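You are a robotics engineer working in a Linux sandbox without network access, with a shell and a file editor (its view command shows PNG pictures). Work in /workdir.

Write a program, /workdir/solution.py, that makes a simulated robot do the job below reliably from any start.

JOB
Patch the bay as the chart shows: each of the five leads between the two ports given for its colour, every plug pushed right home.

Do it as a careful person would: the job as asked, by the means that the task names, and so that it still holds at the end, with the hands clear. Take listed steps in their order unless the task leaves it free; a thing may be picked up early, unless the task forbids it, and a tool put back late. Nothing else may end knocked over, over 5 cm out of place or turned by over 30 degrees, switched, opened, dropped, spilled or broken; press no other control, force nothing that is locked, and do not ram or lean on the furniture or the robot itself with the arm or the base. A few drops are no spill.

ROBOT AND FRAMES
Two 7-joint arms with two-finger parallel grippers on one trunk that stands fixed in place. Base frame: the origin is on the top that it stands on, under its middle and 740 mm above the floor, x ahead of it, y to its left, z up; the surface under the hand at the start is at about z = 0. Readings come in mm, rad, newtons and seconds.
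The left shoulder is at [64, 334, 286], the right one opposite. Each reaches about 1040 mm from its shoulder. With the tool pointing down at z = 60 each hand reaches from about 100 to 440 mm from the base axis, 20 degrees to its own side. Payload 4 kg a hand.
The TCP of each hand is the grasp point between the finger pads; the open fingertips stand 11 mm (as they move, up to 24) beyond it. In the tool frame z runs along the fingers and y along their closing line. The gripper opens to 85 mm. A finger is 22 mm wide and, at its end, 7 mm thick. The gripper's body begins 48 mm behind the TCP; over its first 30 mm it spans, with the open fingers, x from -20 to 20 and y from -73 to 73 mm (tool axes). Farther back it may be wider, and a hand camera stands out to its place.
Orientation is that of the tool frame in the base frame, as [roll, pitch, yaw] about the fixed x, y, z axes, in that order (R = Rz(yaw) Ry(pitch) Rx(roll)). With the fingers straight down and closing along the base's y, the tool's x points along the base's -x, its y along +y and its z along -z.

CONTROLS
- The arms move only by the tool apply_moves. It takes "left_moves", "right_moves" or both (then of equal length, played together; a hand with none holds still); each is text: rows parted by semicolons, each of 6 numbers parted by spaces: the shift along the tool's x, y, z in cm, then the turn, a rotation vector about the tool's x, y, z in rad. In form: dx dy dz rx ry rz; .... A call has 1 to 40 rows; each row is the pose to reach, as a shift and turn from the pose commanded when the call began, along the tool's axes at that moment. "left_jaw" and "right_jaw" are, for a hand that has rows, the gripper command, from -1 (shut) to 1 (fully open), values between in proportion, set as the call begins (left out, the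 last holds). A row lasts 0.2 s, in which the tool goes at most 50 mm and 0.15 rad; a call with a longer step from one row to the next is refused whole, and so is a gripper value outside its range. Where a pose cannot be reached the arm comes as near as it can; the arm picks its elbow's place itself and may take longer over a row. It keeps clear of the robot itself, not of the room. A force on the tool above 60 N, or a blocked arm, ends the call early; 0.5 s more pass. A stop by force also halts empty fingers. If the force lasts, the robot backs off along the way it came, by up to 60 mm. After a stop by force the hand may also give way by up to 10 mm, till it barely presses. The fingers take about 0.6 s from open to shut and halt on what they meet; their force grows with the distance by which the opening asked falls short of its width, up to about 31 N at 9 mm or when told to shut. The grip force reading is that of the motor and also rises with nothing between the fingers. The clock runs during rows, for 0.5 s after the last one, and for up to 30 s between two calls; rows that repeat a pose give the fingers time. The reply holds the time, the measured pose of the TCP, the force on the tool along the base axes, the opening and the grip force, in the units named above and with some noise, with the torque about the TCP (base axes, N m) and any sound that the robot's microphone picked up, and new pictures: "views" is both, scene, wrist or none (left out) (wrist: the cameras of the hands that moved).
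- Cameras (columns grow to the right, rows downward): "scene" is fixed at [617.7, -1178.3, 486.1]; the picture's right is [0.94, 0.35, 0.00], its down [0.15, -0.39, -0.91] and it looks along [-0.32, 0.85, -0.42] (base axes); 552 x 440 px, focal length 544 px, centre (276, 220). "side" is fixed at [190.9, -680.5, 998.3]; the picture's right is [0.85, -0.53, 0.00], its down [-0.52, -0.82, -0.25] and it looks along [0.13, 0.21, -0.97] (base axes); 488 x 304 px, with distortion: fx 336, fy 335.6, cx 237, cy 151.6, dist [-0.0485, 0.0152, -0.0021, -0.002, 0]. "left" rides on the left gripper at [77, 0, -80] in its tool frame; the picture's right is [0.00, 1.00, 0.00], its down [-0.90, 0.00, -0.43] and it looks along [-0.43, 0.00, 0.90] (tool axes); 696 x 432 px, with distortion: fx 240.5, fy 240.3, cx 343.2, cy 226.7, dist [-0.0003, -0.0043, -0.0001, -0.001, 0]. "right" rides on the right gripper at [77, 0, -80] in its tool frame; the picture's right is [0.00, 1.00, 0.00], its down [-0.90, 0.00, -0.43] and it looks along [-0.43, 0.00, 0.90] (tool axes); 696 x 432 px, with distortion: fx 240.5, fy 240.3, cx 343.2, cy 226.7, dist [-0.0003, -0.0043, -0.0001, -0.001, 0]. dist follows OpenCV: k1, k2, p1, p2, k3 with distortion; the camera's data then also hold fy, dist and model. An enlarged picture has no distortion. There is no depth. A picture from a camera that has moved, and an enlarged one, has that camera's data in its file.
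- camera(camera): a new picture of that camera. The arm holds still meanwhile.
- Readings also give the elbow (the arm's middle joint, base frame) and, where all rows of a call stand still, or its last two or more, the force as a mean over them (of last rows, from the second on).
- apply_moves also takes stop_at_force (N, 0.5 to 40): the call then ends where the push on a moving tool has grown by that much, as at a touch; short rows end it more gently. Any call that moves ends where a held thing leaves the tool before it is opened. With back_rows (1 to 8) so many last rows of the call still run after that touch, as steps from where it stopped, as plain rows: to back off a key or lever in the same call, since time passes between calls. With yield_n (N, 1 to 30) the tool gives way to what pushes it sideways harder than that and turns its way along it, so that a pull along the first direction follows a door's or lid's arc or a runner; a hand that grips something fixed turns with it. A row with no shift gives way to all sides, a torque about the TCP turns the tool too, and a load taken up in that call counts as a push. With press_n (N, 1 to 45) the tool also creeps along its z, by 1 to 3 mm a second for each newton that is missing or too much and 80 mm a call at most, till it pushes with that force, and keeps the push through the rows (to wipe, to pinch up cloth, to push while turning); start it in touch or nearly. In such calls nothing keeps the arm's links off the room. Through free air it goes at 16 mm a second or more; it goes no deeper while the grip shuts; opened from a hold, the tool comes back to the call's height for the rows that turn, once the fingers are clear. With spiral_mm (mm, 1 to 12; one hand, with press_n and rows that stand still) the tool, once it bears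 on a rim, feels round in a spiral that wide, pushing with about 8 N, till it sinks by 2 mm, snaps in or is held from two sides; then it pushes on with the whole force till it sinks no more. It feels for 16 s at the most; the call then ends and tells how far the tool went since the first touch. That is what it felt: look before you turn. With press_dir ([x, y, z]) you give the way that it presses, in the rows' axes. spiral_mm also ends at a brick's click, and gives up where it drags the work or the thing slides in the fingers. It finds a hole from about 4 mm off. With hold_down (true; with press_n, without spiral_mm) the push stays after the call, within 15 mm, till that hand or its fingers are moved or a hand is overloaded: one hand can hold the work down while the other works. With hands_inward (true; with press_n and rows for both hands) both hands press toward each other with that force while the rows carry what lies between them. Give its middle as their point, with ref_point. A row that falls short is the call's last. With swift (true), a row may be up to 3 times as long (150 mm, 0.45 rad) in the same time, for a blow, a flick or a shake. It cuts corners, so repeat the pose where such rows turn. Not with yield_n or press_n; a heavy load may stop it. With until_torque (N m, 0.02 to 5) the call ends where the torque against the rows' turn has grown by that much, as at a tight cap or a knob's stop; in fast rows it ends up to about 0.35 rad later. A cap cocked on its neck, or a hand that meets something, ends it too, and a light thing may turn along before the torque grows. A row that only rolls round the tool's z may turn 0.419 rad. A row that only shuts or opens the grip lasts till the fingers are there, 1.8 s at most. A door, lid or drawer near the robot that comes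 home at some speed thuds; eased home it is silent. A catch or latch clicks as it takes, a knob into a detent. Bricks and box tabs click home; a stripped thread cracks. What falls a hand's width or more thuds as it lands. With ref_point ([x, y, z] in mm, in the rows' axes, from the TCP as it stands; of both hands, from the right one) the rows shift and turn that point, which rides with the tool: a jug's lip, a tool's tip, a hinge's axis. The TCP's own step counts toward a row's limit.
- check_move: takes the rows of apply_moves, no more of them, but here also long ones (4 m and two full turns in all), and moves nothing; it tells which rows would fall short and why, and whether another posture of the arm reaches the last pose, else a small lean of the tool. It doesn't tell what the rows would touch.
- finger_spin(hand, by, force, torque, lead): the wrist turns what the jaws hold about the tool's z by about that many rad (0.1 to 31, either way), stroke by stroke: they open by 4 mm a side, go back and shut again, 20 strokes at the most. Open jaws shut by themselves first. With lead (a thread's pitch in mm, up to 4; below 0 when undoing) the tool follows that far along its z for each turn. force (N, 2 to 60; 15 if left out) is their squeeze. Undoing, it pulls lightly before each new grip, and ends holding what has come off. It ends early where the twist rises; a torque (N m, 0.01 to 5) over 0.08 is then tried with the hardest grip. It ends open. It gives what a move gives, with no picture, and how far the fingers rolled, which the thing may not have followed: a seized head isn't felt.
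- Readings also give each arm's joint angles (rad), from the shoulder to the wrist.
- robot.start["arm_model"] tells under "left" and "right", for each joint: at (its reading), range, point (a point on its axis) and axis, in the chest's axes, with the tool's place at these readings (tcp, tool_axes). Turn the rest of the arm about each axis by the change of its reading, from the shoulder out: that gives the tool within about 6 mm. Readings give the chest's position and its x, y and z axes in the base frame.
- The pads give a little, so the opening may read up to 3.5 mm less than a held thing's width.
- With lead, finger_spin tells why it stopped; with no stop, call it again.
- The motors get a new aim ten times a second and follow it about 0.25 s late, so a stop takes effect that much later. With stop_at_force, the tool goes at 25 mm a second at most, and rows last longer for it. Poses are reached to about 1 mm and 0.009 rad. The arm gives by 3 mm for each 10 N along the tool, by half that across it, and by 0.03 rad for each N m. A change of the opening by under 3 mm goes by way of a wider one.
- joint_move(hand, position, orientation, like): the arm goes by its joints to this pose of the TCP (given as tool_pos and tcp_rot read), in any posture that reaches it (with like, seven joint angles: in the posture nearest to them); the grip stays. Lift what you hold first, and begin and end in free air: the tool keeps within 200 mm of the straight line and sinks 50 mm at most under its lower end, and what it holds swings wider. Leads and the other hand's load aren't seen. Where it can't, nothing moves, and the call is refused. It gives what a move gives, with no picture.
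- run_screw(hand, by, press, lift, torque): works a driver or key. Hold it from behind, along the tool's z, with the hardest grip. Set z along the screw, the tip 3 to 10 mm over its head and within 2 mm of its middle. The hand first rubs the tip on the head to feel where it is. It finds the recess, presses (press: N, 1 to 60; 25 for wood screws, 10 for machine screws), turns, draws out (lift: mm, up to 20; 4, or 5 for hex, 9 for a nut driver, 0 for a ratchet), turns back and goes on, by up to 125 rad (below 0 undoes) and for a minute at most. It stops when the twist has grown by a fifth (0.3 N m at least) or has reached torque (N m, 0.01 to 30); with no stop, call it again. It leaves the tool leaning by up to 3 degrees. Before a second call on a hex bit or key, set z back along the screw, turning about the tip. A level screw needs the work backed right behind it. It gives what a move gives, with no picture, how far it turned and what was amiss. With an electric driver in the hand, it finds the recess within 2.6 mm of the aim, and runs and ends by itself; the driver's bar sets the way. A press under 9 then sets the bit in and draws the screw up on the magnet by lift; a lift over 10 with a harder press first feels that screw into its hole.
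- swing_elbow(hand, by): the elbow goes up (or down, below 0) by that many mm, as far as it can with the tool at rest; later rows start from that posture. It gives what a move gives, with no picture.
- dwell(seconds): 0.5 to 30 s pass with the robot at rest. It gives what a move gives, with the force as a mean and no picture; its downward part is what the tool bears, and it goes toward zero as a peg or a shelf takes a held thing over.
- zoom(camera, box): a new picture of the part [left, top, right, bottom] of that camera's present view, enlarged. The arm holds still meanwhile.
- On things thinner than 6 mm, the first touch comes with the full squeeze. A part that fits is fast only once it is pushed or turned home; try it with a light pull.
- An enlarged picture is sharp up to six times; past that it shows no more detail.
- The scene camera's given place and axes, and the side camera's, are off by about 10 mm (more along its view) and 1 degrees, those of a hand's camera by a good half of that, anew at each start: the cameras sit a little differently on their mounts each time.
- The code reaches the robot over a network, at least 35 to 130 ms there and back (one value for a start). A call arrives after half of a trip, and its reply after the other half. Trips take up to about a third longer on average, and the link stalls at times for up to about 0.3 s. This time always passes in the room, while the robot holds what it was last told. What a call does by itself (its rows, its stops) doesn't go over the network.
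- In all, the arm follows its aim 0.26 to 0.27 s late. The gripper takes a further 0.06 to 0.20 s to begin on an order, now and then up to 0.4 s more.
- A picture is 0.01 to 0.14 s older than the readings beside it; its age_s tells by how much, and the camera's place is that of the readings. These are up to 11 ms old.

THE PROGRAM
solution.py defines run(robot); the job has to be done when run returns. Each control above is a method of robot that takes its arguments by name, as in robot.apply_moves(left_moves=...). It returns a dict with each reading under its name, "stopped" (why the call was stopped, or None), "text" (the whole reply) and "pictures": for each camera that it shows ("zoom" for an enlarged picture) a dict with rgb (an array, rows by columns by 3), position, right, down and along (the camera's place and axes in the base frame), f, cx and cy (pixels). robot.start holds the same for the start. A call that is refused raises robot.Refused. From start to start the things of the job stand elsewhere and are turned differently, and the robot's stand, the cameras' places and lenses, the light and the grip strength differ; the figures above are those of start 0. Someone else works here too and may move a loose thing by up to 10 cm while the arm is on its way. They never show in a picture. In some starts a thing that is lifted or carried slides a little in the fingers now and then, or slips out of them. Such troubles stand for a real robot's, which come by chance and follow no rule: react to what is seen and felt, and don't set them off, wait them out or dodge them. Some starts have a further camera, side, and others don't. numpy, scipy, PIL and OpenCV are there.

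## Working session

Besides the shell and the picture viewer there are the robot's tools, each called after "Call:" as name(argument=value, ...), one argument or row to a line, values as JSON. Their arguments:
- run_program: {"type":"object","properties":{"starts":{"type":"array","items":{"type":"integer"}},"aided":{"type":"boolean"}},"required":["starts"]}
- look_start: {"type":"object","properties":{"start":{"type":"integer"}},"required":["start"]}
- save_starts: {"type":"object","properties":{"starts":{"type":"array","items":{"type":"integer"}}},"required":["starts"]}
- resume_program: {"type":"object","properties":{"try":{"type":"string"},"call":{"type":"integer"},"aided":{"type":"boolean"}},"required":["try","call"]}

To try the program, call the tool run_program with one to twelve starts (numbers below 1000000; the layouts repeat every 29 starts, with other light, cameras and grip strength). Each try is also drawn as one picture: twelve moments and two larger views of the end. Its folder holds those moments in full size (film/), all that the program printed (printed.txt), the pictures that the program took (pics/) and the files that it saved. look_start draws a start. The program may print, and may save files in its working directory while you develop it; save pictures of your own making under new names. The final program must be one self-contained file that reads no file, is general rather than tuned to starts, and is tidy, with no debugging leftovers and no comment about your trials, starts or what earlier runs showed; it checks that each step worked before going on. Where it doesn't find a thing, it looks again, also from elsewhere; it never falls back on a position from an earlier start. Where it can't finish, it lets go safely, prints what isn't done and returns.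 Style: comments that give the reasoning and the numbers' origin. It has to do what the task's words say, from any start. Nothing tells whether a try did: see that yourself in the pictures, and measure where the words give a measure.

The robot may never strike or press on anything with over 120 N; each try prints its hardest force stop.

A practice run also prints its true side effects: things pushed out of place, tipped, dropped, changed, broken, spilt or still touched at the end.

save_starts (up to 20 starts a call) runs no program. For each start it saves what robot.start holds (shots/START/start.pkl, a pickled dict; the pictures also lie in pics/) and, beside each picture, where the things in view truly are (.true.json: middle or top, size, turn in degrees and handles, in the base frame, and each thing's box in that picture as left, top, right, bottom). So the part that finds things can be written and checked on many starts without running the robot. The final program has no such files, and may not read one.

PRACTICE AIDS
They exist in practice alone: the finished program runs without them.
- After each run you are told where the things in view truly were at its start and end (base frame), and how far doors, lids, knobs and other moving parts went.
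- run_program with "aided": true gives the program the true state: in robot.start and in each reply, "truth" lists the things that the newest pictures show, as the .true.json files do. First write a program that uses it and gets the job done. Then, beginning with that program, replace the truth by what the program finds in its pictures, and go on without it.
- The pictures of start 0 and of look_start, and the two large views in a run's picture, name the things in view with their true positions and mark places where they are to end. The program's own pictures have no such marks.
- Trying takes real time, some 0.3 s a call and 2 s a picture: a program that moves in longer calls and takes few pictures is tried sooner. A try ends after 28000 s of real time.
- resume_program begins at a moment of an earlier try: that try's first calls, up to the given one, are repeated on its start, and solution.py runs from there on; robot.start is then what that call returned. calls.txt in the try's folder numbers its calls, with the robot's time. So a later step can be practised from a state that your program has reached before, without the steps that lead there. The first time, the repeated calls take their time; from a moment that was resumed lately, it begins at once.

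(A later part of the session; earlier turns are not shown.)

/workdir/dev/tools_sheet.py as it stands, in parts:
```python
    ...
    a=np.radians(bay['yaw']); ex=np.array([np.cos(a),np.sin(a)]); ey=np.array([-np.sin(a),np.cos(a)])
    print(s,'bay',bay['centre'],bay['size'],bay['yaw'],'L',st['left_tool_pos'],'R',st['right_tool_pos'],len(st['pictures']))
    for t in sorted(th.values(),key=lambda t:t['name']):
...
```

View /workdir/pics/a.png

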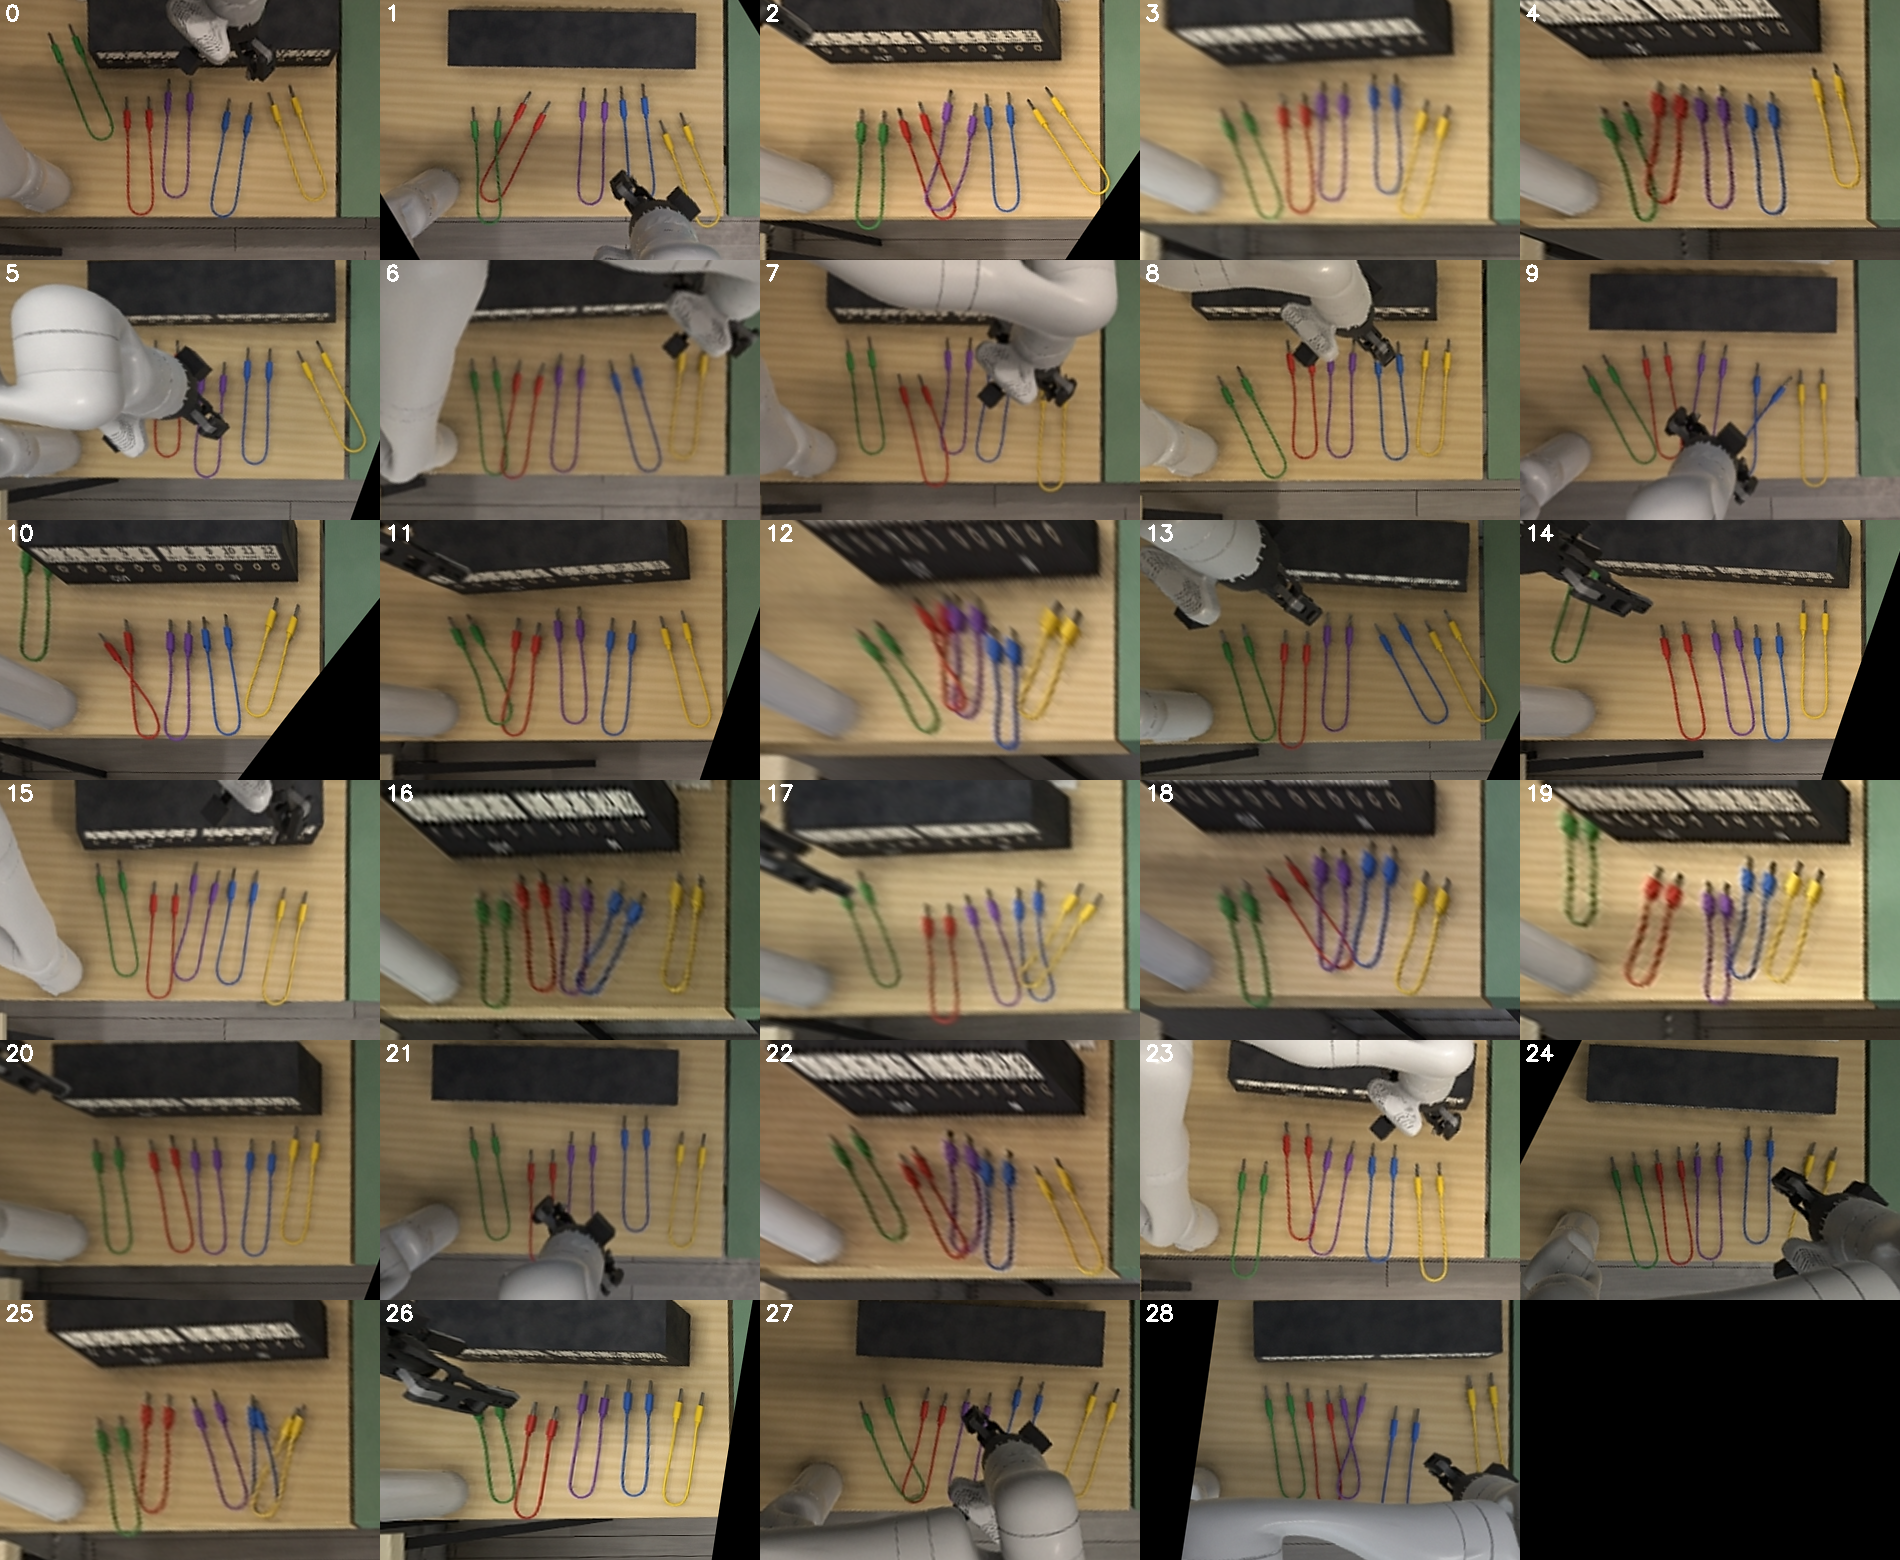

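```bash
cd /workdir; python3 - <<'E'
import cv2, numpy as np, pickle
ims=[]
for s in range(29):
    st=pickle.load(open(f'/workdir/shots/{s}/start.pkl','rb'))
    p=st['pictures']['right']
    print(s,p['rgb'].shape,p['f'],p['cx'],p['cy'],p.get('dist'),st['right_tool_pos'],st['right_tcp_rot'],np.round(p['position']-st['right_tool_pos'],1),p['along'],st['right_joint angles'], st['chest position'])
    im=cv2.resize(p['rgb'][...,::-1],(380,236),interpolation=cv2.INTER_AREA)
    cv2.putText(im,str(s),(5,20),0,.7,(255,255,255),2); ims.append(im)
ims.append(np.zeros_like(im))
cv2.imwrite('/workdir/pics/a.png',np.vstack([np.hstack(ims[r*5:r*5+5]) for r in range(6)]))
E
```

```text
0 (432, 696, 3) 240.5 343.2 226.7 [-0.0003 -0.0043 -0.0001 -0.001   0.    ] [435.5, -478.2, 295.2] [-3.142, 0.002, -3.142] [-77.    0.5  80.3] [ 0.4313 -0.     -0.9022] [0.29, 0.307, 0.899, 1.637, -0.248, 1.314, -2.492] [-0.1, 0.3, 285.7]
1 (432, 696, 3) 240.5 343.2 226.7 [-0.0003 -0.0043 -0.0001 -0.001   0.    ] [396.5, -589.6, 341.5] [-3.141, 0.0, -3.142] [-77.5  -0.4  80.7] [ 4.301e-01 -7.000e-04 -9.028e-01] [-0.424, 0.272, 0.323, 1.436, -0.086, 1.447, -2.395] [0.1, 0.1, 285.8]
2 (432, 696, 3) 240.5 343.2 226.7 [-0.0003 -0.0043 -0.0001 -0.001   0.    ] [364.9, -542.6, 367.7] [3.142, 0.0, 3.141] [-77.1  -0.7  80.7] [ 4.311e-01  4.000e-04 -9.022e-01] [-0.232, 0.138, 0.45, 1.524, -0.061, 1.492, -2.457] [0.0, -0.0, 285.7]
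3 (432, 696, 3) 240.5 343.2 226.7 [-0.0003 -0.0043 -0.0001 -0.001   0.    ] [428.8, -462.0, 352.3] [-3.141, -0.001, 3.141] [-76.6   0.6  80.3] [ 0.4316 -0.0013 -0.9021] [0.501, 0.291, 1.147, 1.527, -0.265, 1.494, -2.491] [0.0, 0.1, 285.9]
4 (432, 696, 3) 240.5 343.2 226.7 [-0.0003 -0.0043 -0.0001 -0.001   0.    ] [428.3, -548.9, 381.1] [-3.141, 0.0, -3.141] [-76.9  -0.6  80.6] [ 4.309e-01  7.000e-04 -9.024e-01] [-0.044, 0.305, 0.719, 1.318, -0.199, 1.59, -2.407] [0.0, -0.0, 285.8]
5 (432, 696, 3) 240.5 343.2 226.7 [-0.0003 -0.0043 -0.0001 -0.001   0.    ] [390.0, -541.3, 338.8] [3.141, 0.0, -3.142] [-78.1  -0.1  80.6] [ 4.295e-01 -3.000e-04 -9.030e-01] [-0.201, 0.199, 0.466, 1.55, -0.091, 1.415, -2.468] [0.0, 0.2, 285.9]
6 (432, 696, 3) 240.5 343.2 226.7 [-0.0003 -0.0043 -0.0001 -0.001   0.    ] [508.8, -524.7, 301.4] [3.141, 0.0, -3.141] [-77.7  -0.3  80.4] [ 0.4307 -0.0012 -0.9024] [0.049, 0.504, 0.777, 1.326, -0.349, 1.447, -2.435] [0.1, -0.2, 285.6]
7 (432, 696, 3) 240.5 343.2 226.7 [-0.0003 -0.0043 -0.0001 -0.001   0.    ] [412.5, -555.0, 298.8] [3.141, 0.0, 3.141] [-76.3  -0.2  80.5] [ 4.306e-01  5.000e-04 -9.026e-01] [-0.213, 0.286, 0.478, 1.573, -0.134, 1.314, -2.431] [0.0, 0.1, 285.8]
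8 (432, 696, 3) 240.5 343.2 226.7 [-0.0003 -0.0043 -0.0001 -0.001   0.    ] [434.6, -516.1, 366.2] [-3.14, 0.002, 3.141] [-77.8   0.   80.7] [ 4.314e-01  5.000e-04 -9.021e-01] [0.105, 0.291, 0.796, 1.398, -0.206, 1.536, -2.464] [0.1, -0.1, 285.7]
9 (432, 696, 3) 240.5 343.2 226.7 [-0.0003 -0.0043 -0.0001 -0.001   0.    ] [379.5, -499.3, 336.3] [3.141, 0.0, 3.141] [-77.1  -0.1  80.4] [ 4.288e-01 -8.000e-04 -9.035e-01] [-0.023, 0.126, 0.539, 1.644, -0.066, 1.389, -2.571] [0.0, -0.0, 285.8]
10 (432, 696, 3) 240.5 343.2 226.7 [-0.0003 -0.0043 -0.0001 -0.001   0.    ] [391.8, -489.6, 319.9] [-3.141, 0.0, 3.141] [-76.8   0.6  80.6] [ 4.317e-01 -5.000e-04 -9.020e-01] [0.089, 0.157, 0.642, 1.672, -0.096, 1.344, -2.573] [0.0, 0.0, 285.8]
11 (432, 696, 3) 240.5 343.2 226.7 [-0.0003 -0.0043 -0.0001 -0.001   0.    ] [447.4, -496.0, 346.9] [-3.139, 0.002, 3.141] [-76.4  -0.6  80.7] [ 4.313e-01 -8.000e-04 -9.022e-01] [0.171, 0.309, 0.812, 1.443, -0.223, 1.482, -2.505] [-0.0, 0.0, 285.8]
12 (432, 696, 3) 240.5 343.2 226.7 [-0.0003 -0.0043 -0.0001 -0.001   0.    ] [435.6, -465.5, 331.4] [3.141, 0.0, 3.141] [-76.8  -0.2  80.3] [ 4.316e-01  5.000e-04 -9.021e-01] [0.421, 0.3, 1.044, 1.559, -0.262, 1.431, -2.501] [0.1, -0.1, 285.7]
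13 (432, 696, 3) 240.5 343.2 226.7 [-0.0003 -0.0043 -0.0001 -0.001   0.    ] [418.7, -466.8, 366.9] [-3.142, 0.0, 3.142] [-77.1   0.4  80.3] [ 4.308e-01  1.000e-04 -9.025e-01] [0.473, 0.244, 1.098, 1.506, -0.216, 1.522, -2.52] [-0.1, -0.0, 286.0]
14 (432, 696, 3) 240.5 343.2 226.7 [-0.0003 -0.0043 -0.0001 -0.001   0.    ] [431.3, -492.9, 335.4] [-3.141, 0.002, -3.142] [-77.2  -0.2  80.3] [ 0.4304 -0.0011 -0.9026] [0.206, 0.272, 0.831, 1.527, -0.202, 1.429, -2.506] [0.0, -0.1, 285.7]
15 (432, 696, 3) 240.5 343.2 226.7 [-0.0003 -0.0043 -0.0001 -0.001   0.    ] [412.9, -471.7, 364.2] [3.141, 0.0, 3.142] [-76.2   0.4  80.3] [ 0.4318 -0.0016 -0.902 ] [0.461, 0.23, 1.087, 1.524, -0.204, 1.51, -2.513] [-0.0, -0.1, 285.8]
16 (432, 696, 3) 240.5 343.2 226.7 [-0.0003 -0.0043 -0.0001 -0.001   0.    ] [414.5, -621.3, 304.9] [-3.141, 0.0, -3.142] [-76.4   0.5  80.6] [ 4.303e-01  7.000e-04 -9.027e-01] [-0.536, 0.367, 0.23, 1.415, -0.084, 1.368, -2.374] [0.1, -0.0, 285.7]
17 (432, 696, 3) 240.5 343.2 226.7 [-0.0003 -0.0043 -0.0001 -0.001   0.    ] [421.1, -641.3, 324.8] [-3.141, 0.0, 3.142] [-76.7   0.3  80.4] [ 4.306e-01 -4.000e-04 -9.025e-01] [-0.489, 0.408, 0.356, 1.302, -0.14, 1.456, -2.307] [0.1, -0.1, 285.7]
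18 (432, 696, 3) 240.5 343.2 226.7 [-0.0003 -0.0043 -0.0001 -0.001   0.    ] [439.1, -515.3, 385.3] [3.141, 0.0, -3.142] [-76.3   0.2  80.6] [ 0.4302  0.001  -0.9027] [0.093, 0.298, 0.789, 1.326, -0.211, 1.6, -2.473] [0.2, -0.2, 285.9]
19 (432, 696, 3) 240.5 343.2 226.7 [-0.0003 -0.0043 -0.0001 -0.001   0.    ] [419.9, -604.1, 318.6] [-3.142, 0.0, 3.141] [-76.3  -0.3  80.4] [ 4.321e-01 -9.000e-04 -9.018e-01] [-0.433, 0.349, 0.323, 1.405, -0.11, 1.405, -2.386] [-0.0, 0.0, 285.9]
20 (432, 696, 3) 240.5 343.2 226.7 [-0.0003 -0.0043 -0.0001 -0.001   0.    ] [413.4, -426.9, 335.0] [3.141, 0.0, 3.142] [-76.5   0.1  80.4] [ 4.293e-01  5.000e-04 -9.032e-01] [0.819, 0.374, 1.524, 1.649, -0.375, 1.48, -2.405] [-0.2, 0.1, 285.9]
21 (432, 696, 3) 240.5 343.2 226.7 [-0.0003 -0.0043 -0.0001 -0.001   0.    ] [349.0, -517.4, 352.6] [3.141, 0.0, 3.141] [-77.   -0.7  80.2] [ 0.4303  0.     -0.9027] [-0.199, 0.073, 0.417, 1.642, -0.03, 1.433, -2.522] [0.0, 0.0, 285.6]
22 (432, 696, 3) 240.5 343.2 226.7 [-0.0003 -0.0043 -0.0001 -0.001   0.    ] [426.0, -581.4, 308.7] [3.142, 0.0, -3.141] [-76.    0.1  80.3] [ 0.4299  0.     -0.9029] [-0.316, 0.339, 0.414, 1.461, -0.136, 1.37, -2.407] [-0.1, -0.0, 285.7]
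23 (432, 696, 3) 240.5 343.2 226.7 [-0.0003 -0.0043 -0.0001 -0.001   0.    ] [477.3, -525.2, 341.6] [-3.142, 0.002, -3.141] [-77.3  -0.3  80.8] [ 4.317e-01 -8.000e-04 -9.020e-01] [0.065, 0.415, 0.801, 1.325, -0.295, 1.52, -2.435] [-0.1, 0.0, 285.8]
24 (432, 696, 3) 240.5 343.2 226.7 [-0.0003 -0.0043 -0.0001 -0.001   0.    ] [386.1, -493.7, 358.0] [3.141, 0.0, -3.142] [-77.3  -0.7  80.7] [ 4.310e-01 -5.000e-04 -9.024e-01] [0.066, 0.129, 0.627, 1.576, -0.077, 1.461, -2.578] [0.1, -0.1, 285.6]
25 (432, 696, 3) 240.5 343.2 226.7 [-0.0003 -0.0043 -0.0001 -0.001   0.    ] [405.6, -465.6, 353.6] [3.141, 0.002, 3.141] [-77.3  -0.4  80.3] [ 0.4297 -0.0014 -0.903 ] [0.511, 0.206, 1.107, 1.581, -0.185, 1.468, -2.536] [-0.0, -0.2, 285.8]
26 (432, 696, 3) 240.5 343.2 226.7 [-0.0003 -0.0043 -0.0001 -0.001   0.    ] [479.5, -537.9, 330.8] [-3.14, 0.002, 3.141] [-77.4   0.4  80.4] [ 0.432  -0.0013 -0.9019] [0.037, 0.44, 0.806, 1.33, -0.314, 1.499, -2.4] [-0.1, 0.0, 285.9]
27 (432, 696, 3) 240.5 343.2 226.7 [-0.0003 -0.0043 -0.0001 -0.001   0.    ] [432.6, -453.7, 346.8] [3.141, 0.002, -3.142] [-76.4  -0.7  80.4] [ 0.4303 -0.0012 -0.9027] [0.527, 0.3, 1.155, 1.539, -0.276, 1.48, -2.505] [-0.0, -0.1, 285.9]
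28 (432, 696, 3) 240.5 343.2 226.7 [-0.0003 -0.0043 -0.0001 -0.001   0.    ] [409.5, -631.1, 278.8] [-3.141, 0.0, -3.142] [-75.9  -0.5  79.2] [ 4.302e-01 -7.000e-04 -9.027e-01] [-0.614, 0.387, 0.147, 1.466, -0.058, 1.292, -2.375] [-0.1, 0.1, 285.8]
```

View /workdir/pics/a.png

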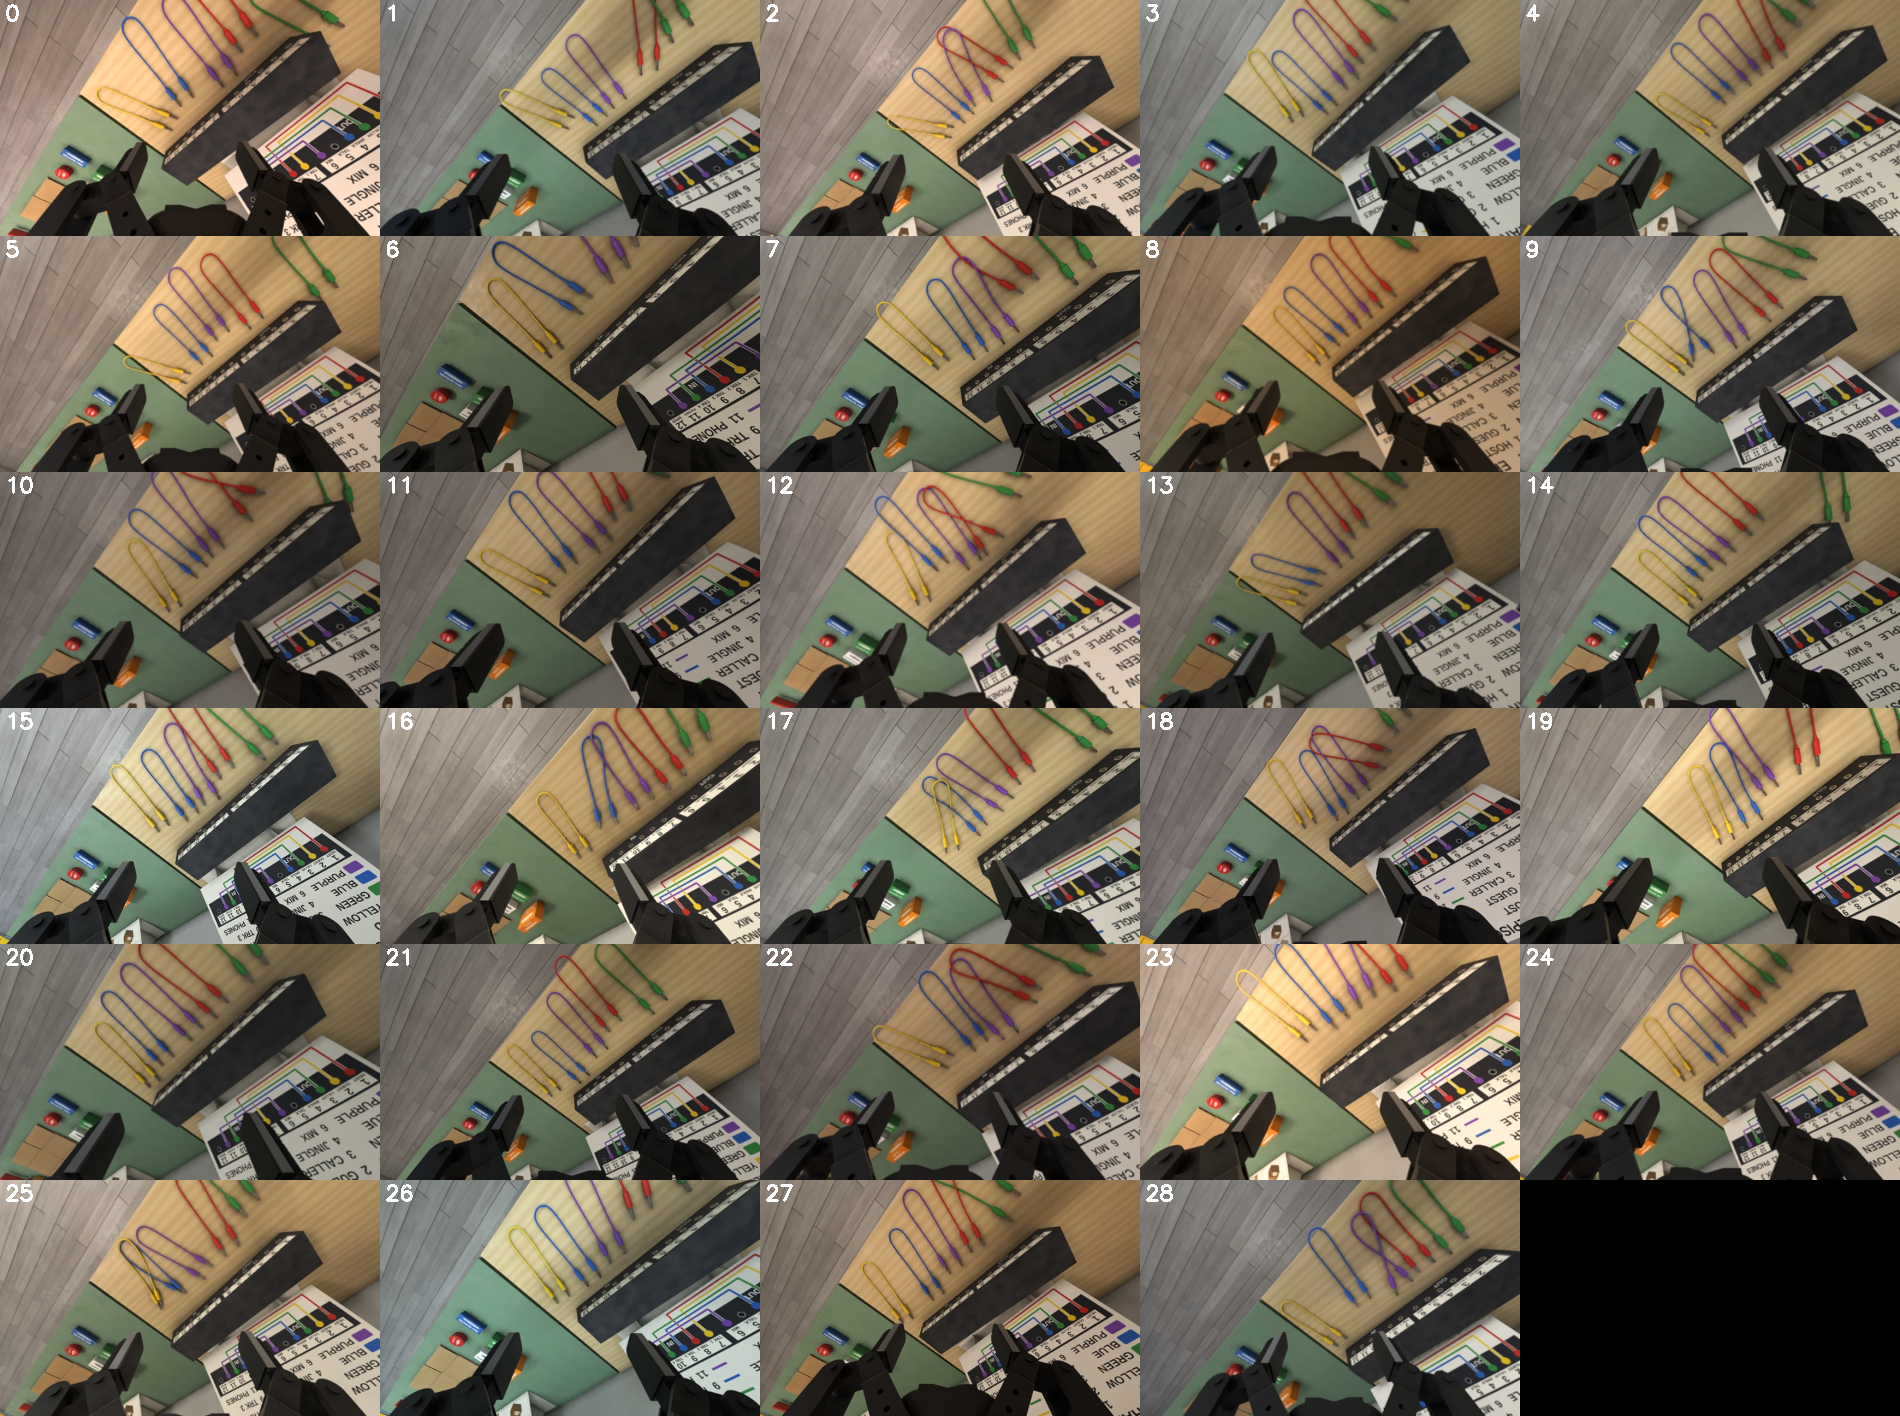

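```bash
cd /workdir; cat > solution.py <<'E'
import numpy as np, pickle
from scipy.spatial.transform import Rotation as Ro

def pose(r, h):
    return np.array(r[h+'_tool_pos'],float), Ro.from_euler('xyz', r[h+'_tcp_rot']).as_matrix()

class H:
    def __init__(s, robot, h):
        s.robot, s.h = robot, h
        s.r = robot.start
        s.p, s.R = pose(s.r, h)
    def rows(s, p, R, step=30, astep=0.12, hold=0):
        d = s.R.T @ (p - s.p); w = Ro.from_matrix(s.R.T @ R).as_rotvec()
        n = int(max(1, np.ceil(np.linalg.norm(d)/step), np.ceil(np.linalg.norm(w)/astep)))
        return ';'.join(' '.join('%.5f'%v for v in np.r_[d/10*min(k,n)/n, w*min(k,n)/n]) for k in range(1,n+1+hold))
    def go(s, p, R, jaw=None, step=30, hold=0, **kw):
        p=np.array(p,float)
        a = {s.h+'_moves': s.rows(p,R,step,hold=hold)}
        if jaw is not None: a[s.h+'_jaw']=jaw
        s.r = s.robot.apply_moves(**a, **kw)
        s.p, s.R = p, R
        q,Q = pose(s.r,s.h)
        print('go', np.round(p,1), 'err', np.round(q-p,1), np.round(Ro.from_matrix(Q@R.T).as_rotvec(),3), s.r['stopped'], s.r[s.h+'_joint angles'], s.r[s.h+'_finger_gap'])
        return s.r

def tool(n, tilt, roll=0, yaw=0):
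    n=np.array([n[0],n[1],0.]); up=np.array([0,0,1.])
    z=np.sin(tilt)*n-np.cos(tilt)*up; x=-np.cos(tilt)*n-np.sin(tilt)*up
    return Ro.from_rotvec(up*yaw).as_matrix()@Ro.from_rotvec(n*roll).as_matrix()@np.c_[x,np.cross(z,x),z]

def run(robot):
    bay=[t for t in robot.start['truth'] if t['name']=='patch bay'][0]
    a=np.radians(bay['yaw']); ex=np.array([np.cos(a),np.sin(a),0]); n=np.array([-np.sin(a),np.cos(a),0]); up=np.array([0,0,1.])
    o=np.array(bay['centre'],float); o[2]=0; o=o-55*n
    R=H(robot,'right')
    out=[]
    def rec(r): out.append(r); return r
    rec(R.go(o-80*n+260*up, tool(n,0), views='wrist',hold=3))
    for (x,y,z,t,ro,ya) in [(20,-80,140,.2,0,0),(100,-50,90,.3,0,0),(100,-60,80,.1,0,.6),(100,-60,80,.1,0,-.6),(-60,-50,90,.1,.35,0),(60,-50,90,.1,-.35,0),(-120,-45,70,0,0.1,0),(150,-60,70,.5,0,0)]:
        r=rec(R.go(o+x*ex+y*n+z*up, tool(n,t,ro,ya), views='wrist',hold=3))
        rec(robot.zoom(camera='right', box=[174,150,522,366]))
        rec(robot.camera(camera='right'))
    r=rec(R.go(o+90*ex-45*n+75*up, tool(n,.3), views='wrist',hold=3))
    p=r['pictures']['right']; d=o+90*ex+38*up-p['position']; u=d@p['right']/(d@p['along'])*p['f']+p['cx']; v=d@p['down']/(d@p['along'])*p['f']+p['cy']
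    rec(robot.zoom(camera='right', box=[int(u-58),int(v-36),int(u+58),int(v+36)]))
    for j in (-0.3,-0.6,-1):
        rec(R.go(R.p,R.R,jaw=j,hold=5,views='wrist'))
        rec(robot.zoom(camera='right', box=[260,200,434,308]))
    pickle.dump(out,open('explore.pkl','wb'))
    print(robot.check_move(right_moves=R.rows(np.array([200,-300,25.]),tool(n,0),step=60)))
    print(robot.check_move(right_moves=R.rows(np.array([200,-300,25.]),tool(n,-.45),step=60))['text'])
    print(robot.check_move(right_moves=R.rows(np.array([270,-260,55.]),tool(n,0),step=60))['text'])
    print(robot.check_move(right_moves=R.rows(np.array([270,-260,55.]),tool(n,0,.2),step=60))['text'])
E
```

```text
(no output)
```

Call:
run_program(
  starts=[0,3],
  aided=true,
)

```text
start 0: the program ran to its end; ended at 33 s after 37 calls; force stops 0; side effects: none; picture: runs/004_start0/film.png
truly, at the start (base frame, mm): red patch lead middle [213.0, -445.0, 3.0]; red plug middle [284.0, -337.0, 7.0], turned -43.0 degrees; red plug middle [317.0, -369.0, 7.0], turned -43.0 degrees; yellow patch lead middle [478.0, -671.0, 3.0]; yellow plug middle [511.0, -546.0, 7.0], turned -25.0 degrees; yellow plug middle [553.0, -566.0, 7.0], turned -25.0 degrees; green patch lead middle [248.0, -264.0, 3.0]; green plug middle [274.0, -138.0, 7.0], turned -22.0 degrees; green plug middle [317.0, -156.0, 7.0], turned -22.0 degrees; blue patch lead middle [340.0, -579.0, 3.0]; blue plug middle [430.0, -486.0, 7.0], turned -54.0 degrees; blue plug middle [457.0, -523.0, 7.0], turned -54.0 degrees; purple patch lead middle [293.0, -474.0, 3.0]; purple plug middle [371.0, -371.0, 7.0], turned -48.0 degrees; purple plug middle [402.0, -405.0, 7.0], turned -48.0 degrees; patch bay middle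 [521.0, -356.0, 44.0], turned -44.0 degrees
truly, at the end (base frame, mm): red patch lead middle [213.0, -445.0, 3.0]; red plug middle [284.0, -337.0, 7.0], turned -43.0 degrees; red plug middle [317.0, -369.0, 7.0], turned -43.0 degrees; yellow patch lead middle [478.0, -671.0, 3.0]; yellow plug middle [511.0, -546.0, 7.0], turned -25.0 degrees; yellow plug middle [553.0, -566.0, 7.0], turned -25.0 degrees; green patch lead middle [248.0, -264.0, 3.0]; green plug middle [274.0, -138.0, 7.0], turned -22.0 degrees; green plug middle [317.0, -156.0, 7.0], turned -22.0 degrees; blue patch lead middle [340.0, -579.0, 3.0]; blue plug middle [430.0, -486.0, 7.0], turned -54.0 degrees; blue plug middle [457.0, -523.0, 7.0], turned -54.0 degrees; purple patch lead middle [293.0, -474.0, 3.0]; purple plug middle [371.0, -371.0, 7.0], turned -48.0 degrees; purple plug middle [402.0, -405.0, 7.0], turned -48.0 degrees; patch bay middle [521.0, -356.0, 44.0], turned -44.0 degrees
0, -394.0, 7.0], [260.0, -363.0, 7.0]], 'top_z': 7.0}, {'name': 'red plug', 'centre': [284.0, -337.0, 7.0], 'size': [14.0, 14.0, 74.0], 'yaw': -43.0, 'tilt': 90, 'foot_top_z': [0.0, 14.0]}, {'name': 'red plug', 'centre': [317.0, -369.0, 7.0], 'size': [14.0, 14.0, 74.0], 'yaw': -43.0, 'tilt': 90, 'foot_top_z': [0.0, 14.0]}, {'name': 'yellow patch lead', 'centre': [478.0, -671.0, 3.0], 'corners': [[431.0, -732.0, 2.0], [461.0, -746.0, 2.0], [538.0, -597.0, 7.0], [496.0, -578.0, 7.0]], 'top_z': 7.0}, {'name': 'yellow plug', 'centre': [511.0, -546.0, 7.0], 'size': [14.0, 14.0, 74.0], 'yaw': -25.0, 'tilt': 90, 'foot_top_z': [0.0, 14.0]}, {'name': 'yellow plug', 'centre': [553.0, -566.0, 7.0], 'size': [14.0, 14.0, 74.0], 'yaw': -25.0, 'tilt': 90, 'foot_top_z': [0.0, 14.0]}, {'name': 'green patch lead', 'centre':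 [248.0, -264.0, 3.0], 'corners': [[204.0, -328.0, 2.0], [235.0, -340.0, 2.0], [304.0, -188.0, 7.0], [261.0, -171.0, 7.0]], 'top_z': 7.0}, {'name': 'green plug', 'centre': [274.0, -138.0, 7.0], 'size': [14.0, 14.0, 74.0], 'yaw': -22.0, 'tilt': 90, 'foot_top_z': [0.0, 14.0]}, {'name': 'green plug', 'centre': [317.0, -156.0, 7.0], 'size': [14.0, 14.0, 74.0], 'yaw': -22.0, 'tilt': 90, 'foot_top_z': [0.0, 14.0]}, {'name': 'blue patch lead', 'centre': [340.0, -579.0, 3.0], 'corners': [[289.0, -637.0, 2.0], [428.0, -544.0, 7.0], [401.0, -506.0, 7.0], [269.0, -609.0, 2.0]], 'top_z': 7.0}, {'name': 'blue plug', 'centre': [430.0, -486.0, 7.0], 'size': [14.0, 14.0, 74.0], 'yaw': -54.0, 'tilt': 90, 'foot_top_z': [0.0, 14.0]}, {'name': 'blue plug', 'centre': [457.0, -523.0, 7.0], 'size': [14.0, 14.0, 74.0], 'yaw': -54.0, 'tilt': 90, 'foot_top_z': [0.0, 14.0]}, {'name': 'purple patch lead', 'centre': [293.0, -474.0, 3.0], 'corners': [[249.0, -537.0, 2.0], [377.0, -429.0, 7.0], [346.0, -395.0, 7.0], [226.0, -512.0, 2.0]], 'top_z': 7.0}, {'name': 'purple plug', 'centre': [371.0, -371.0, 7.0], 'size': [14.0, 14.0, 74.0], 'yaw': -48.0, 'tilt': 90, 'foot_top_z': [0.0, 14.0]}, {'name': 'purple plug', 'centre': [402.0, -405.0, 7.0], 'size': [14.0, 14.0, 74.0], 'yaw': -48.0, 'tilt': 90, 'foot_top_z': [0.0, 14.0]}, {'name': 'patch bay', 'centre': [521.0, -356.0, 44.0], 'size': [483.0, 110.0, 88.0], 'yaw': -44.0, 'tilt': 0, 'foot_top_z': [0.0, 88.0]}], 'pictures': {}}
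every row is in reach
right hand would fall short: row 6 (row 6: joint 4, 7 at its end (1 is at the shoulder); short by 11.0 mm and 0.0 rad; another posture of the arm reaches the last pose)
every row is in reach

start 3: the program ran to its end; ended at 34 s after 37 calls; force stops 0; side effects: none; picture: runs/004_start3/film.png
truly, at the start (base frame, mm): red patch lead middle [231.0, -455.0, 3.0]; red plug middle [300.0, -346.0, 7.0], turned -43.0 degrees; red plug middle [333.0, -377.0, 7.0], turned -43.0 degrees; yellow patch lead middle [400.0, -641.0, 3.0]; yellow plug middle [500.0, -559.0, 7.0], turned -61.0 degrees; yellow plug middle [522.0, -600.0, 7.0], turned -61.0 degrees; green patch lead middle [161.0, -408.0, 3.0]; green plug middle [196.0, -284.0, 7.0], turned -26.0 degrees; green plug middle [237.0, -304.0, 7.0], turned -26.0 degrees; blue patch lead middle [391.0, -557.0, 3.0]; blue plug middle [463.0, -450.0, 7.0], turned -44.0 degrees; blue plug middle [496.0, -483.0, 7.0], turned -44.0 degrees; purple patch lead middle [298.0, -486.0, 3.0]; purple plug middle [376.0, -384.0, 7.0], turned -48.0 degrees; purple plug middle [407.0, -418.0, 7.0], turned -48.0 degrees; patch bay middle [493.0, -309.0, 44.0], turned -42.0 degrees
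truly, at the end (base frame, mm): red patch lead middle [231.0, -455.0, 3.0]; red plug middle [300.0, -346.0, 7.0], turned -43.0 degrees; red plug middle [333.0, -377.0, 7.0], turned -43.0 degrees; yellow patch lead middle [400.0, -641.0, 3.0]; yellow plug middle [500.0, -559.0, 7.0], turned -61.0 degrees; yellow plug middle [522.0, -600.0, 7.0], turned -61.0 degrees; green patch lead middle [161.0, -408.0, 3.0]; green plug middle [196.0, -284.0, 7.0], turned -26.0 degrees; green plug middle [237.0, -304.0, 7.0], turned -26.0 degrees; blue patch lead middle [391.0, -557.0, 3.0]; blue plug middle [463.0, -450.0, 7.0], turned -44.0 degrees; blue plug middle [496.0, -483.0, 7.0], turned -44.0 degrees; purple patch lead middle [298.0, -486.0, 3.0]; purple plug middle [376.0, -384.0, 7.0], turned -48.0 degrees; purple plug middle [407.0, -418.0, 7.0], turned -48.0 degrees; patch bay middle [493.0, -309.0, 44.0], turned -42.0 degrees
0, -403.0, 7.0], [276.0, -372.0, 7.0]], 'top_z': 7.0}, {'name': 'red plug', 'centre': [300.0, -346.0, 7.0], 'size': [14.0, 14.0, 74.0], 'yaw': -43.0, 'tilt': 90, 'foot_top_z': [0.0, 14.0]}, {'name': 'red plug', 'centre': [333.0, -377.0, 7.0], 'size': [14.0, 14.0, 74.0], 'yaw': -43.0, 'tilt': 90, 'foot_top_z': [0.0, 14.0]}, {'name': 'yellow patch lead', 'centre': [400.0, -641.0, 3.0], 'corners': [[342.0, -692.0, 2.0], [492.0, -616.0, 7.0], [469.0, -576.0, 7.0], [326.0, -663.0, 2.0]], 'top_z': 7.0}, {'name': 'yellow plug', 'centre': [500.0, -559.0, 7.0], 'size': [14.0, 14.0, 74.0], 'yaw': -61.0, 'tilt': 90, 'foot_top_z': [0.0, 14.0]}, {'name': 'yellow plug', 'centre': [522.0, -600.0, 7.0], 'size': [14.0, 14.0, 74.0], 'yaw': -61.0, 'tilt': 90, 'foot_top_z': [0.0, 14.0]}, {'name': 'green patch lead', 'centre': [161.0, -408.0, 3.0], 'corners': [[113.0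, -469.0, 2.0], [143.0, -484.0, 2.0], [222.0, -336.0, 7.0], [181.0, -316.0, 7.0]], 'top_z': 7.0}, {'name': 'green plug', 'centre': [196.0, -284.0, 7.0], 'size': [14.0, 14.0, 74.0], 'yaw': -26.0, 'tilt': 90, 'foot_top_z': [0.0, 14.0]}, {'name': 'green plug', 'centre': [237.0, -304.0, 7.0], 'size': [14.0, 14.0, 74.0], 'yaw': -26.0, 'tilt': 90, 'foot_top_z': [0.0, 14.0]}, {'name': 'blue patch lead', 'centre': [391.0, -557.0, 3.0], 'corners': [[326.0, -599.0, 2.0], [350.0, -623.0, 2.0], [472.0, -508.0, 7.0], [439.0, -475.0, 7.0]], 'top_z': 7.0}, {'name': 'blue plug', 'centre': [463.0, -450.0, 7.0], 'size': [14.0, 14.0, 74.0], 'yaw': -44.0, 'tilt': 90, 'foot_top_z': [0.0, 14.0]}, {'name': 'blue plug', 'centre': [496.0, -483.0, 7.0], 'size': [14.0, 14.0, 74.0], 'yaw': -44.0, 'tilt': 90, 'foot_top_z': [0.0, 14.0]}, {'name': 'purple patch lead', 'centre': [298.0, -486.0, 3.0], 'corners': [[253.0, -549.0, 2.0], [381.0, -442.0, 7.0], [351.0, -407.0, 7.0], [231.0, -524.0, 2.0]], 'top_z': 7.0}, {'name': 'purple plug', 'centre': [376.0, -384.0, 7.0], 'size': [14.0, 14.0, 74.0], 'yaw': -48.0, 'tilt': 90, 'foot_top_z': [0.0, 14.0]}, {'name': 'purple plug', 'centre': [407.0, -418.0, 7.0], 'size': [14.0, 14.0, 74.0], 'yaw': -48.0, 'tilt': 90, 'foot_top_z': [0.0, 14.0]}, {'name': 'patch bay', 'centre': [493.0, -309.0, 44.0], 'size': [483.0, 110.0, 88.0], 'yaw': -42.0, 'tilt': 0, 'foot_top_z': [0.0, 88.0]}], 'pictures': {}}
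every row is in reach
right hand would fall short: row 5 (row 5: joint 4, 7 at its end (1 is at the shoulder); short by 10.0 mm and 0.0 rad; another posture of the arm reaches the last pose)
every row is in reach
```

```bash
cd /workdir/runs/004_start0; cut -c1-200 printed.txt | head -20; ls pics | grep png | tr '\n' ' '; python3 - <<'E'
import cv2, numpy as np, glob
f=sorted(glob.glob('pics/*.png'))
f=[f[i] for i in (-7,-5,-3,-1,-4,9)]
ims=[cv2.resize(cv2.imread(n),(835,518),interpolation=cv2.INTER_CUBIC)[::-1,::-1] for n in f]
cv2.imwrite('/workdir/pics/a.png',np.vstack([np.hstack(ims[r*2:r*2+2]) for r in range(3)]))
E
```

```text
go [ 427.2 -453.1  260. ] err [ 0.5  0.  -0.4] [-0.005 -0.    -0.002] None [0.232, 0.269, 0.71, 1.761, -0.183, 1.178, -1.81] 85.4
go [ 441.6 -467.   140. ] err [-0.6 -0.2  1.2] [ 0.002 -0.001  0.005] None [-0.084, 0.442, 0.559, 1.988, -0.595, 0.831, -1.318] 85.4
go [ 520. -501.   90.] err [-0.9 -1.6  0.4] [-0.     0.002  0.004] None [-0.255, 0.675, 0.44, 1.78, -0.787, 0.855, -1.169] 85.4
go [ 513.  -508.2   80. ] err [ 0.1 -0.5 -0.4] [-0.002  0.004 -0.001] None [-0.168, 0.724, 0.431, 1.66, -0.482, 0.901, -0.915] 85.4
go [ 513.  -508.2   80. ] err [-0.8  0.3  0.4] [-0.001  0.004 -0.   ] None [0.056, 0.735, 0.731, 1.789, -0.749, 0.833, -1.887] 85.4
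go [ 404.9 -389.9   90. ] err [-0.9  1.  -0.1] [ 0.002 -0.001 -0.002] None [-0.005, 0.651, 0.539, 1.911, -0.585, 1.072, -1.464] 85.4
go [ 491.2 -473.2   90. ] err [-0.   1.8  0.5] [-0.001 -0.001  0.004] None [0.073, 0.515, 0.461, 2.176, -0.866, 0.202, -1.197] 85.4
go [ 365.2 -344.6   70. ] err [-0.1  0.1 -0.7] [-0.     0.003  0.002] None [0.398, 0.545, 0.693, 2.232, -0.649, 0.675, -1.55] 85.4
go [ 549.  -542.9   70. ] err [ 0.9 -0.8 -0.6] [-0.002 -0.    -0.002] None [-0.44, 0.817, 0.408, 1.663, -1.018, 0.991, -0.902] 85.4
go [ 516.3 -490.5   75. ] err [-1.3 -0.8  1.7] [ 0.    -0.002 -0.001] None [-0.194, 0.698, 0.508, 1.831, -0.885, 0.84, -1.087] 85.4
go [ 516.3 -490.5   75. ] err [-1.3 -0.8  1.6] [ 0.    -0.002 -0.001] None [-0.194, 0.698, 0.508, 1.831, -0.885, 0.84, -1.087] 29.6
go [ 516.3 -490.5   75. ] err [-1.3 -0.8  1.6] [ 0.    -0.002 -0.001] None [-0.194, 0.698, 0.508, 1.831, -0.885, 0.84, -1.087] 17.7
go [ 516.3 -490.5   75. ] err [-1.3 -0.8  1.6] [ 0.    -0.002 -0.001] None [-0.194, 0.698, 0.508, 1.831, -0.885, 0.84, -1.087] 0.3
{'stopped': None, 'text': 'right hand would fall short: row 5, 6, 7 (row 5: joint 4 at its end (1 is at the shoulder); short by 24.0 mm and 0.017 rad; no clear posture reaches the last pose from here;
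every row is in reach
right hand would fall short: row 6 (row 6: joint 4, 7 at its end (1 is at the shoulder); short by 11.0 mm and 0.0 rad; another posture of the arm reaches the last pose)
every row is in reach
000_left.png 000_right.png 000_scene.png 000_side.png 001_right.png 002_right.png 003_zoom.png 004_right.png 005_right.png 007_zoom.png 008_right.png 009_right.png 010_zoom.png 011_right.png 012_right.png 014_zoom.png 015_right.png 016_right.png 017_zoom.png 018_right.png 019_right.png 021_zoom.png 022_right.png 023_right.png 024_zoom.png 025_right.png 026_right.png 028_zoom.png 029_right.png 030_right.png 031_zoom.png 032_right.png 033_zoom.png 034_right.png 036_zoom.png 037_right.png 038_zoom.png 
```

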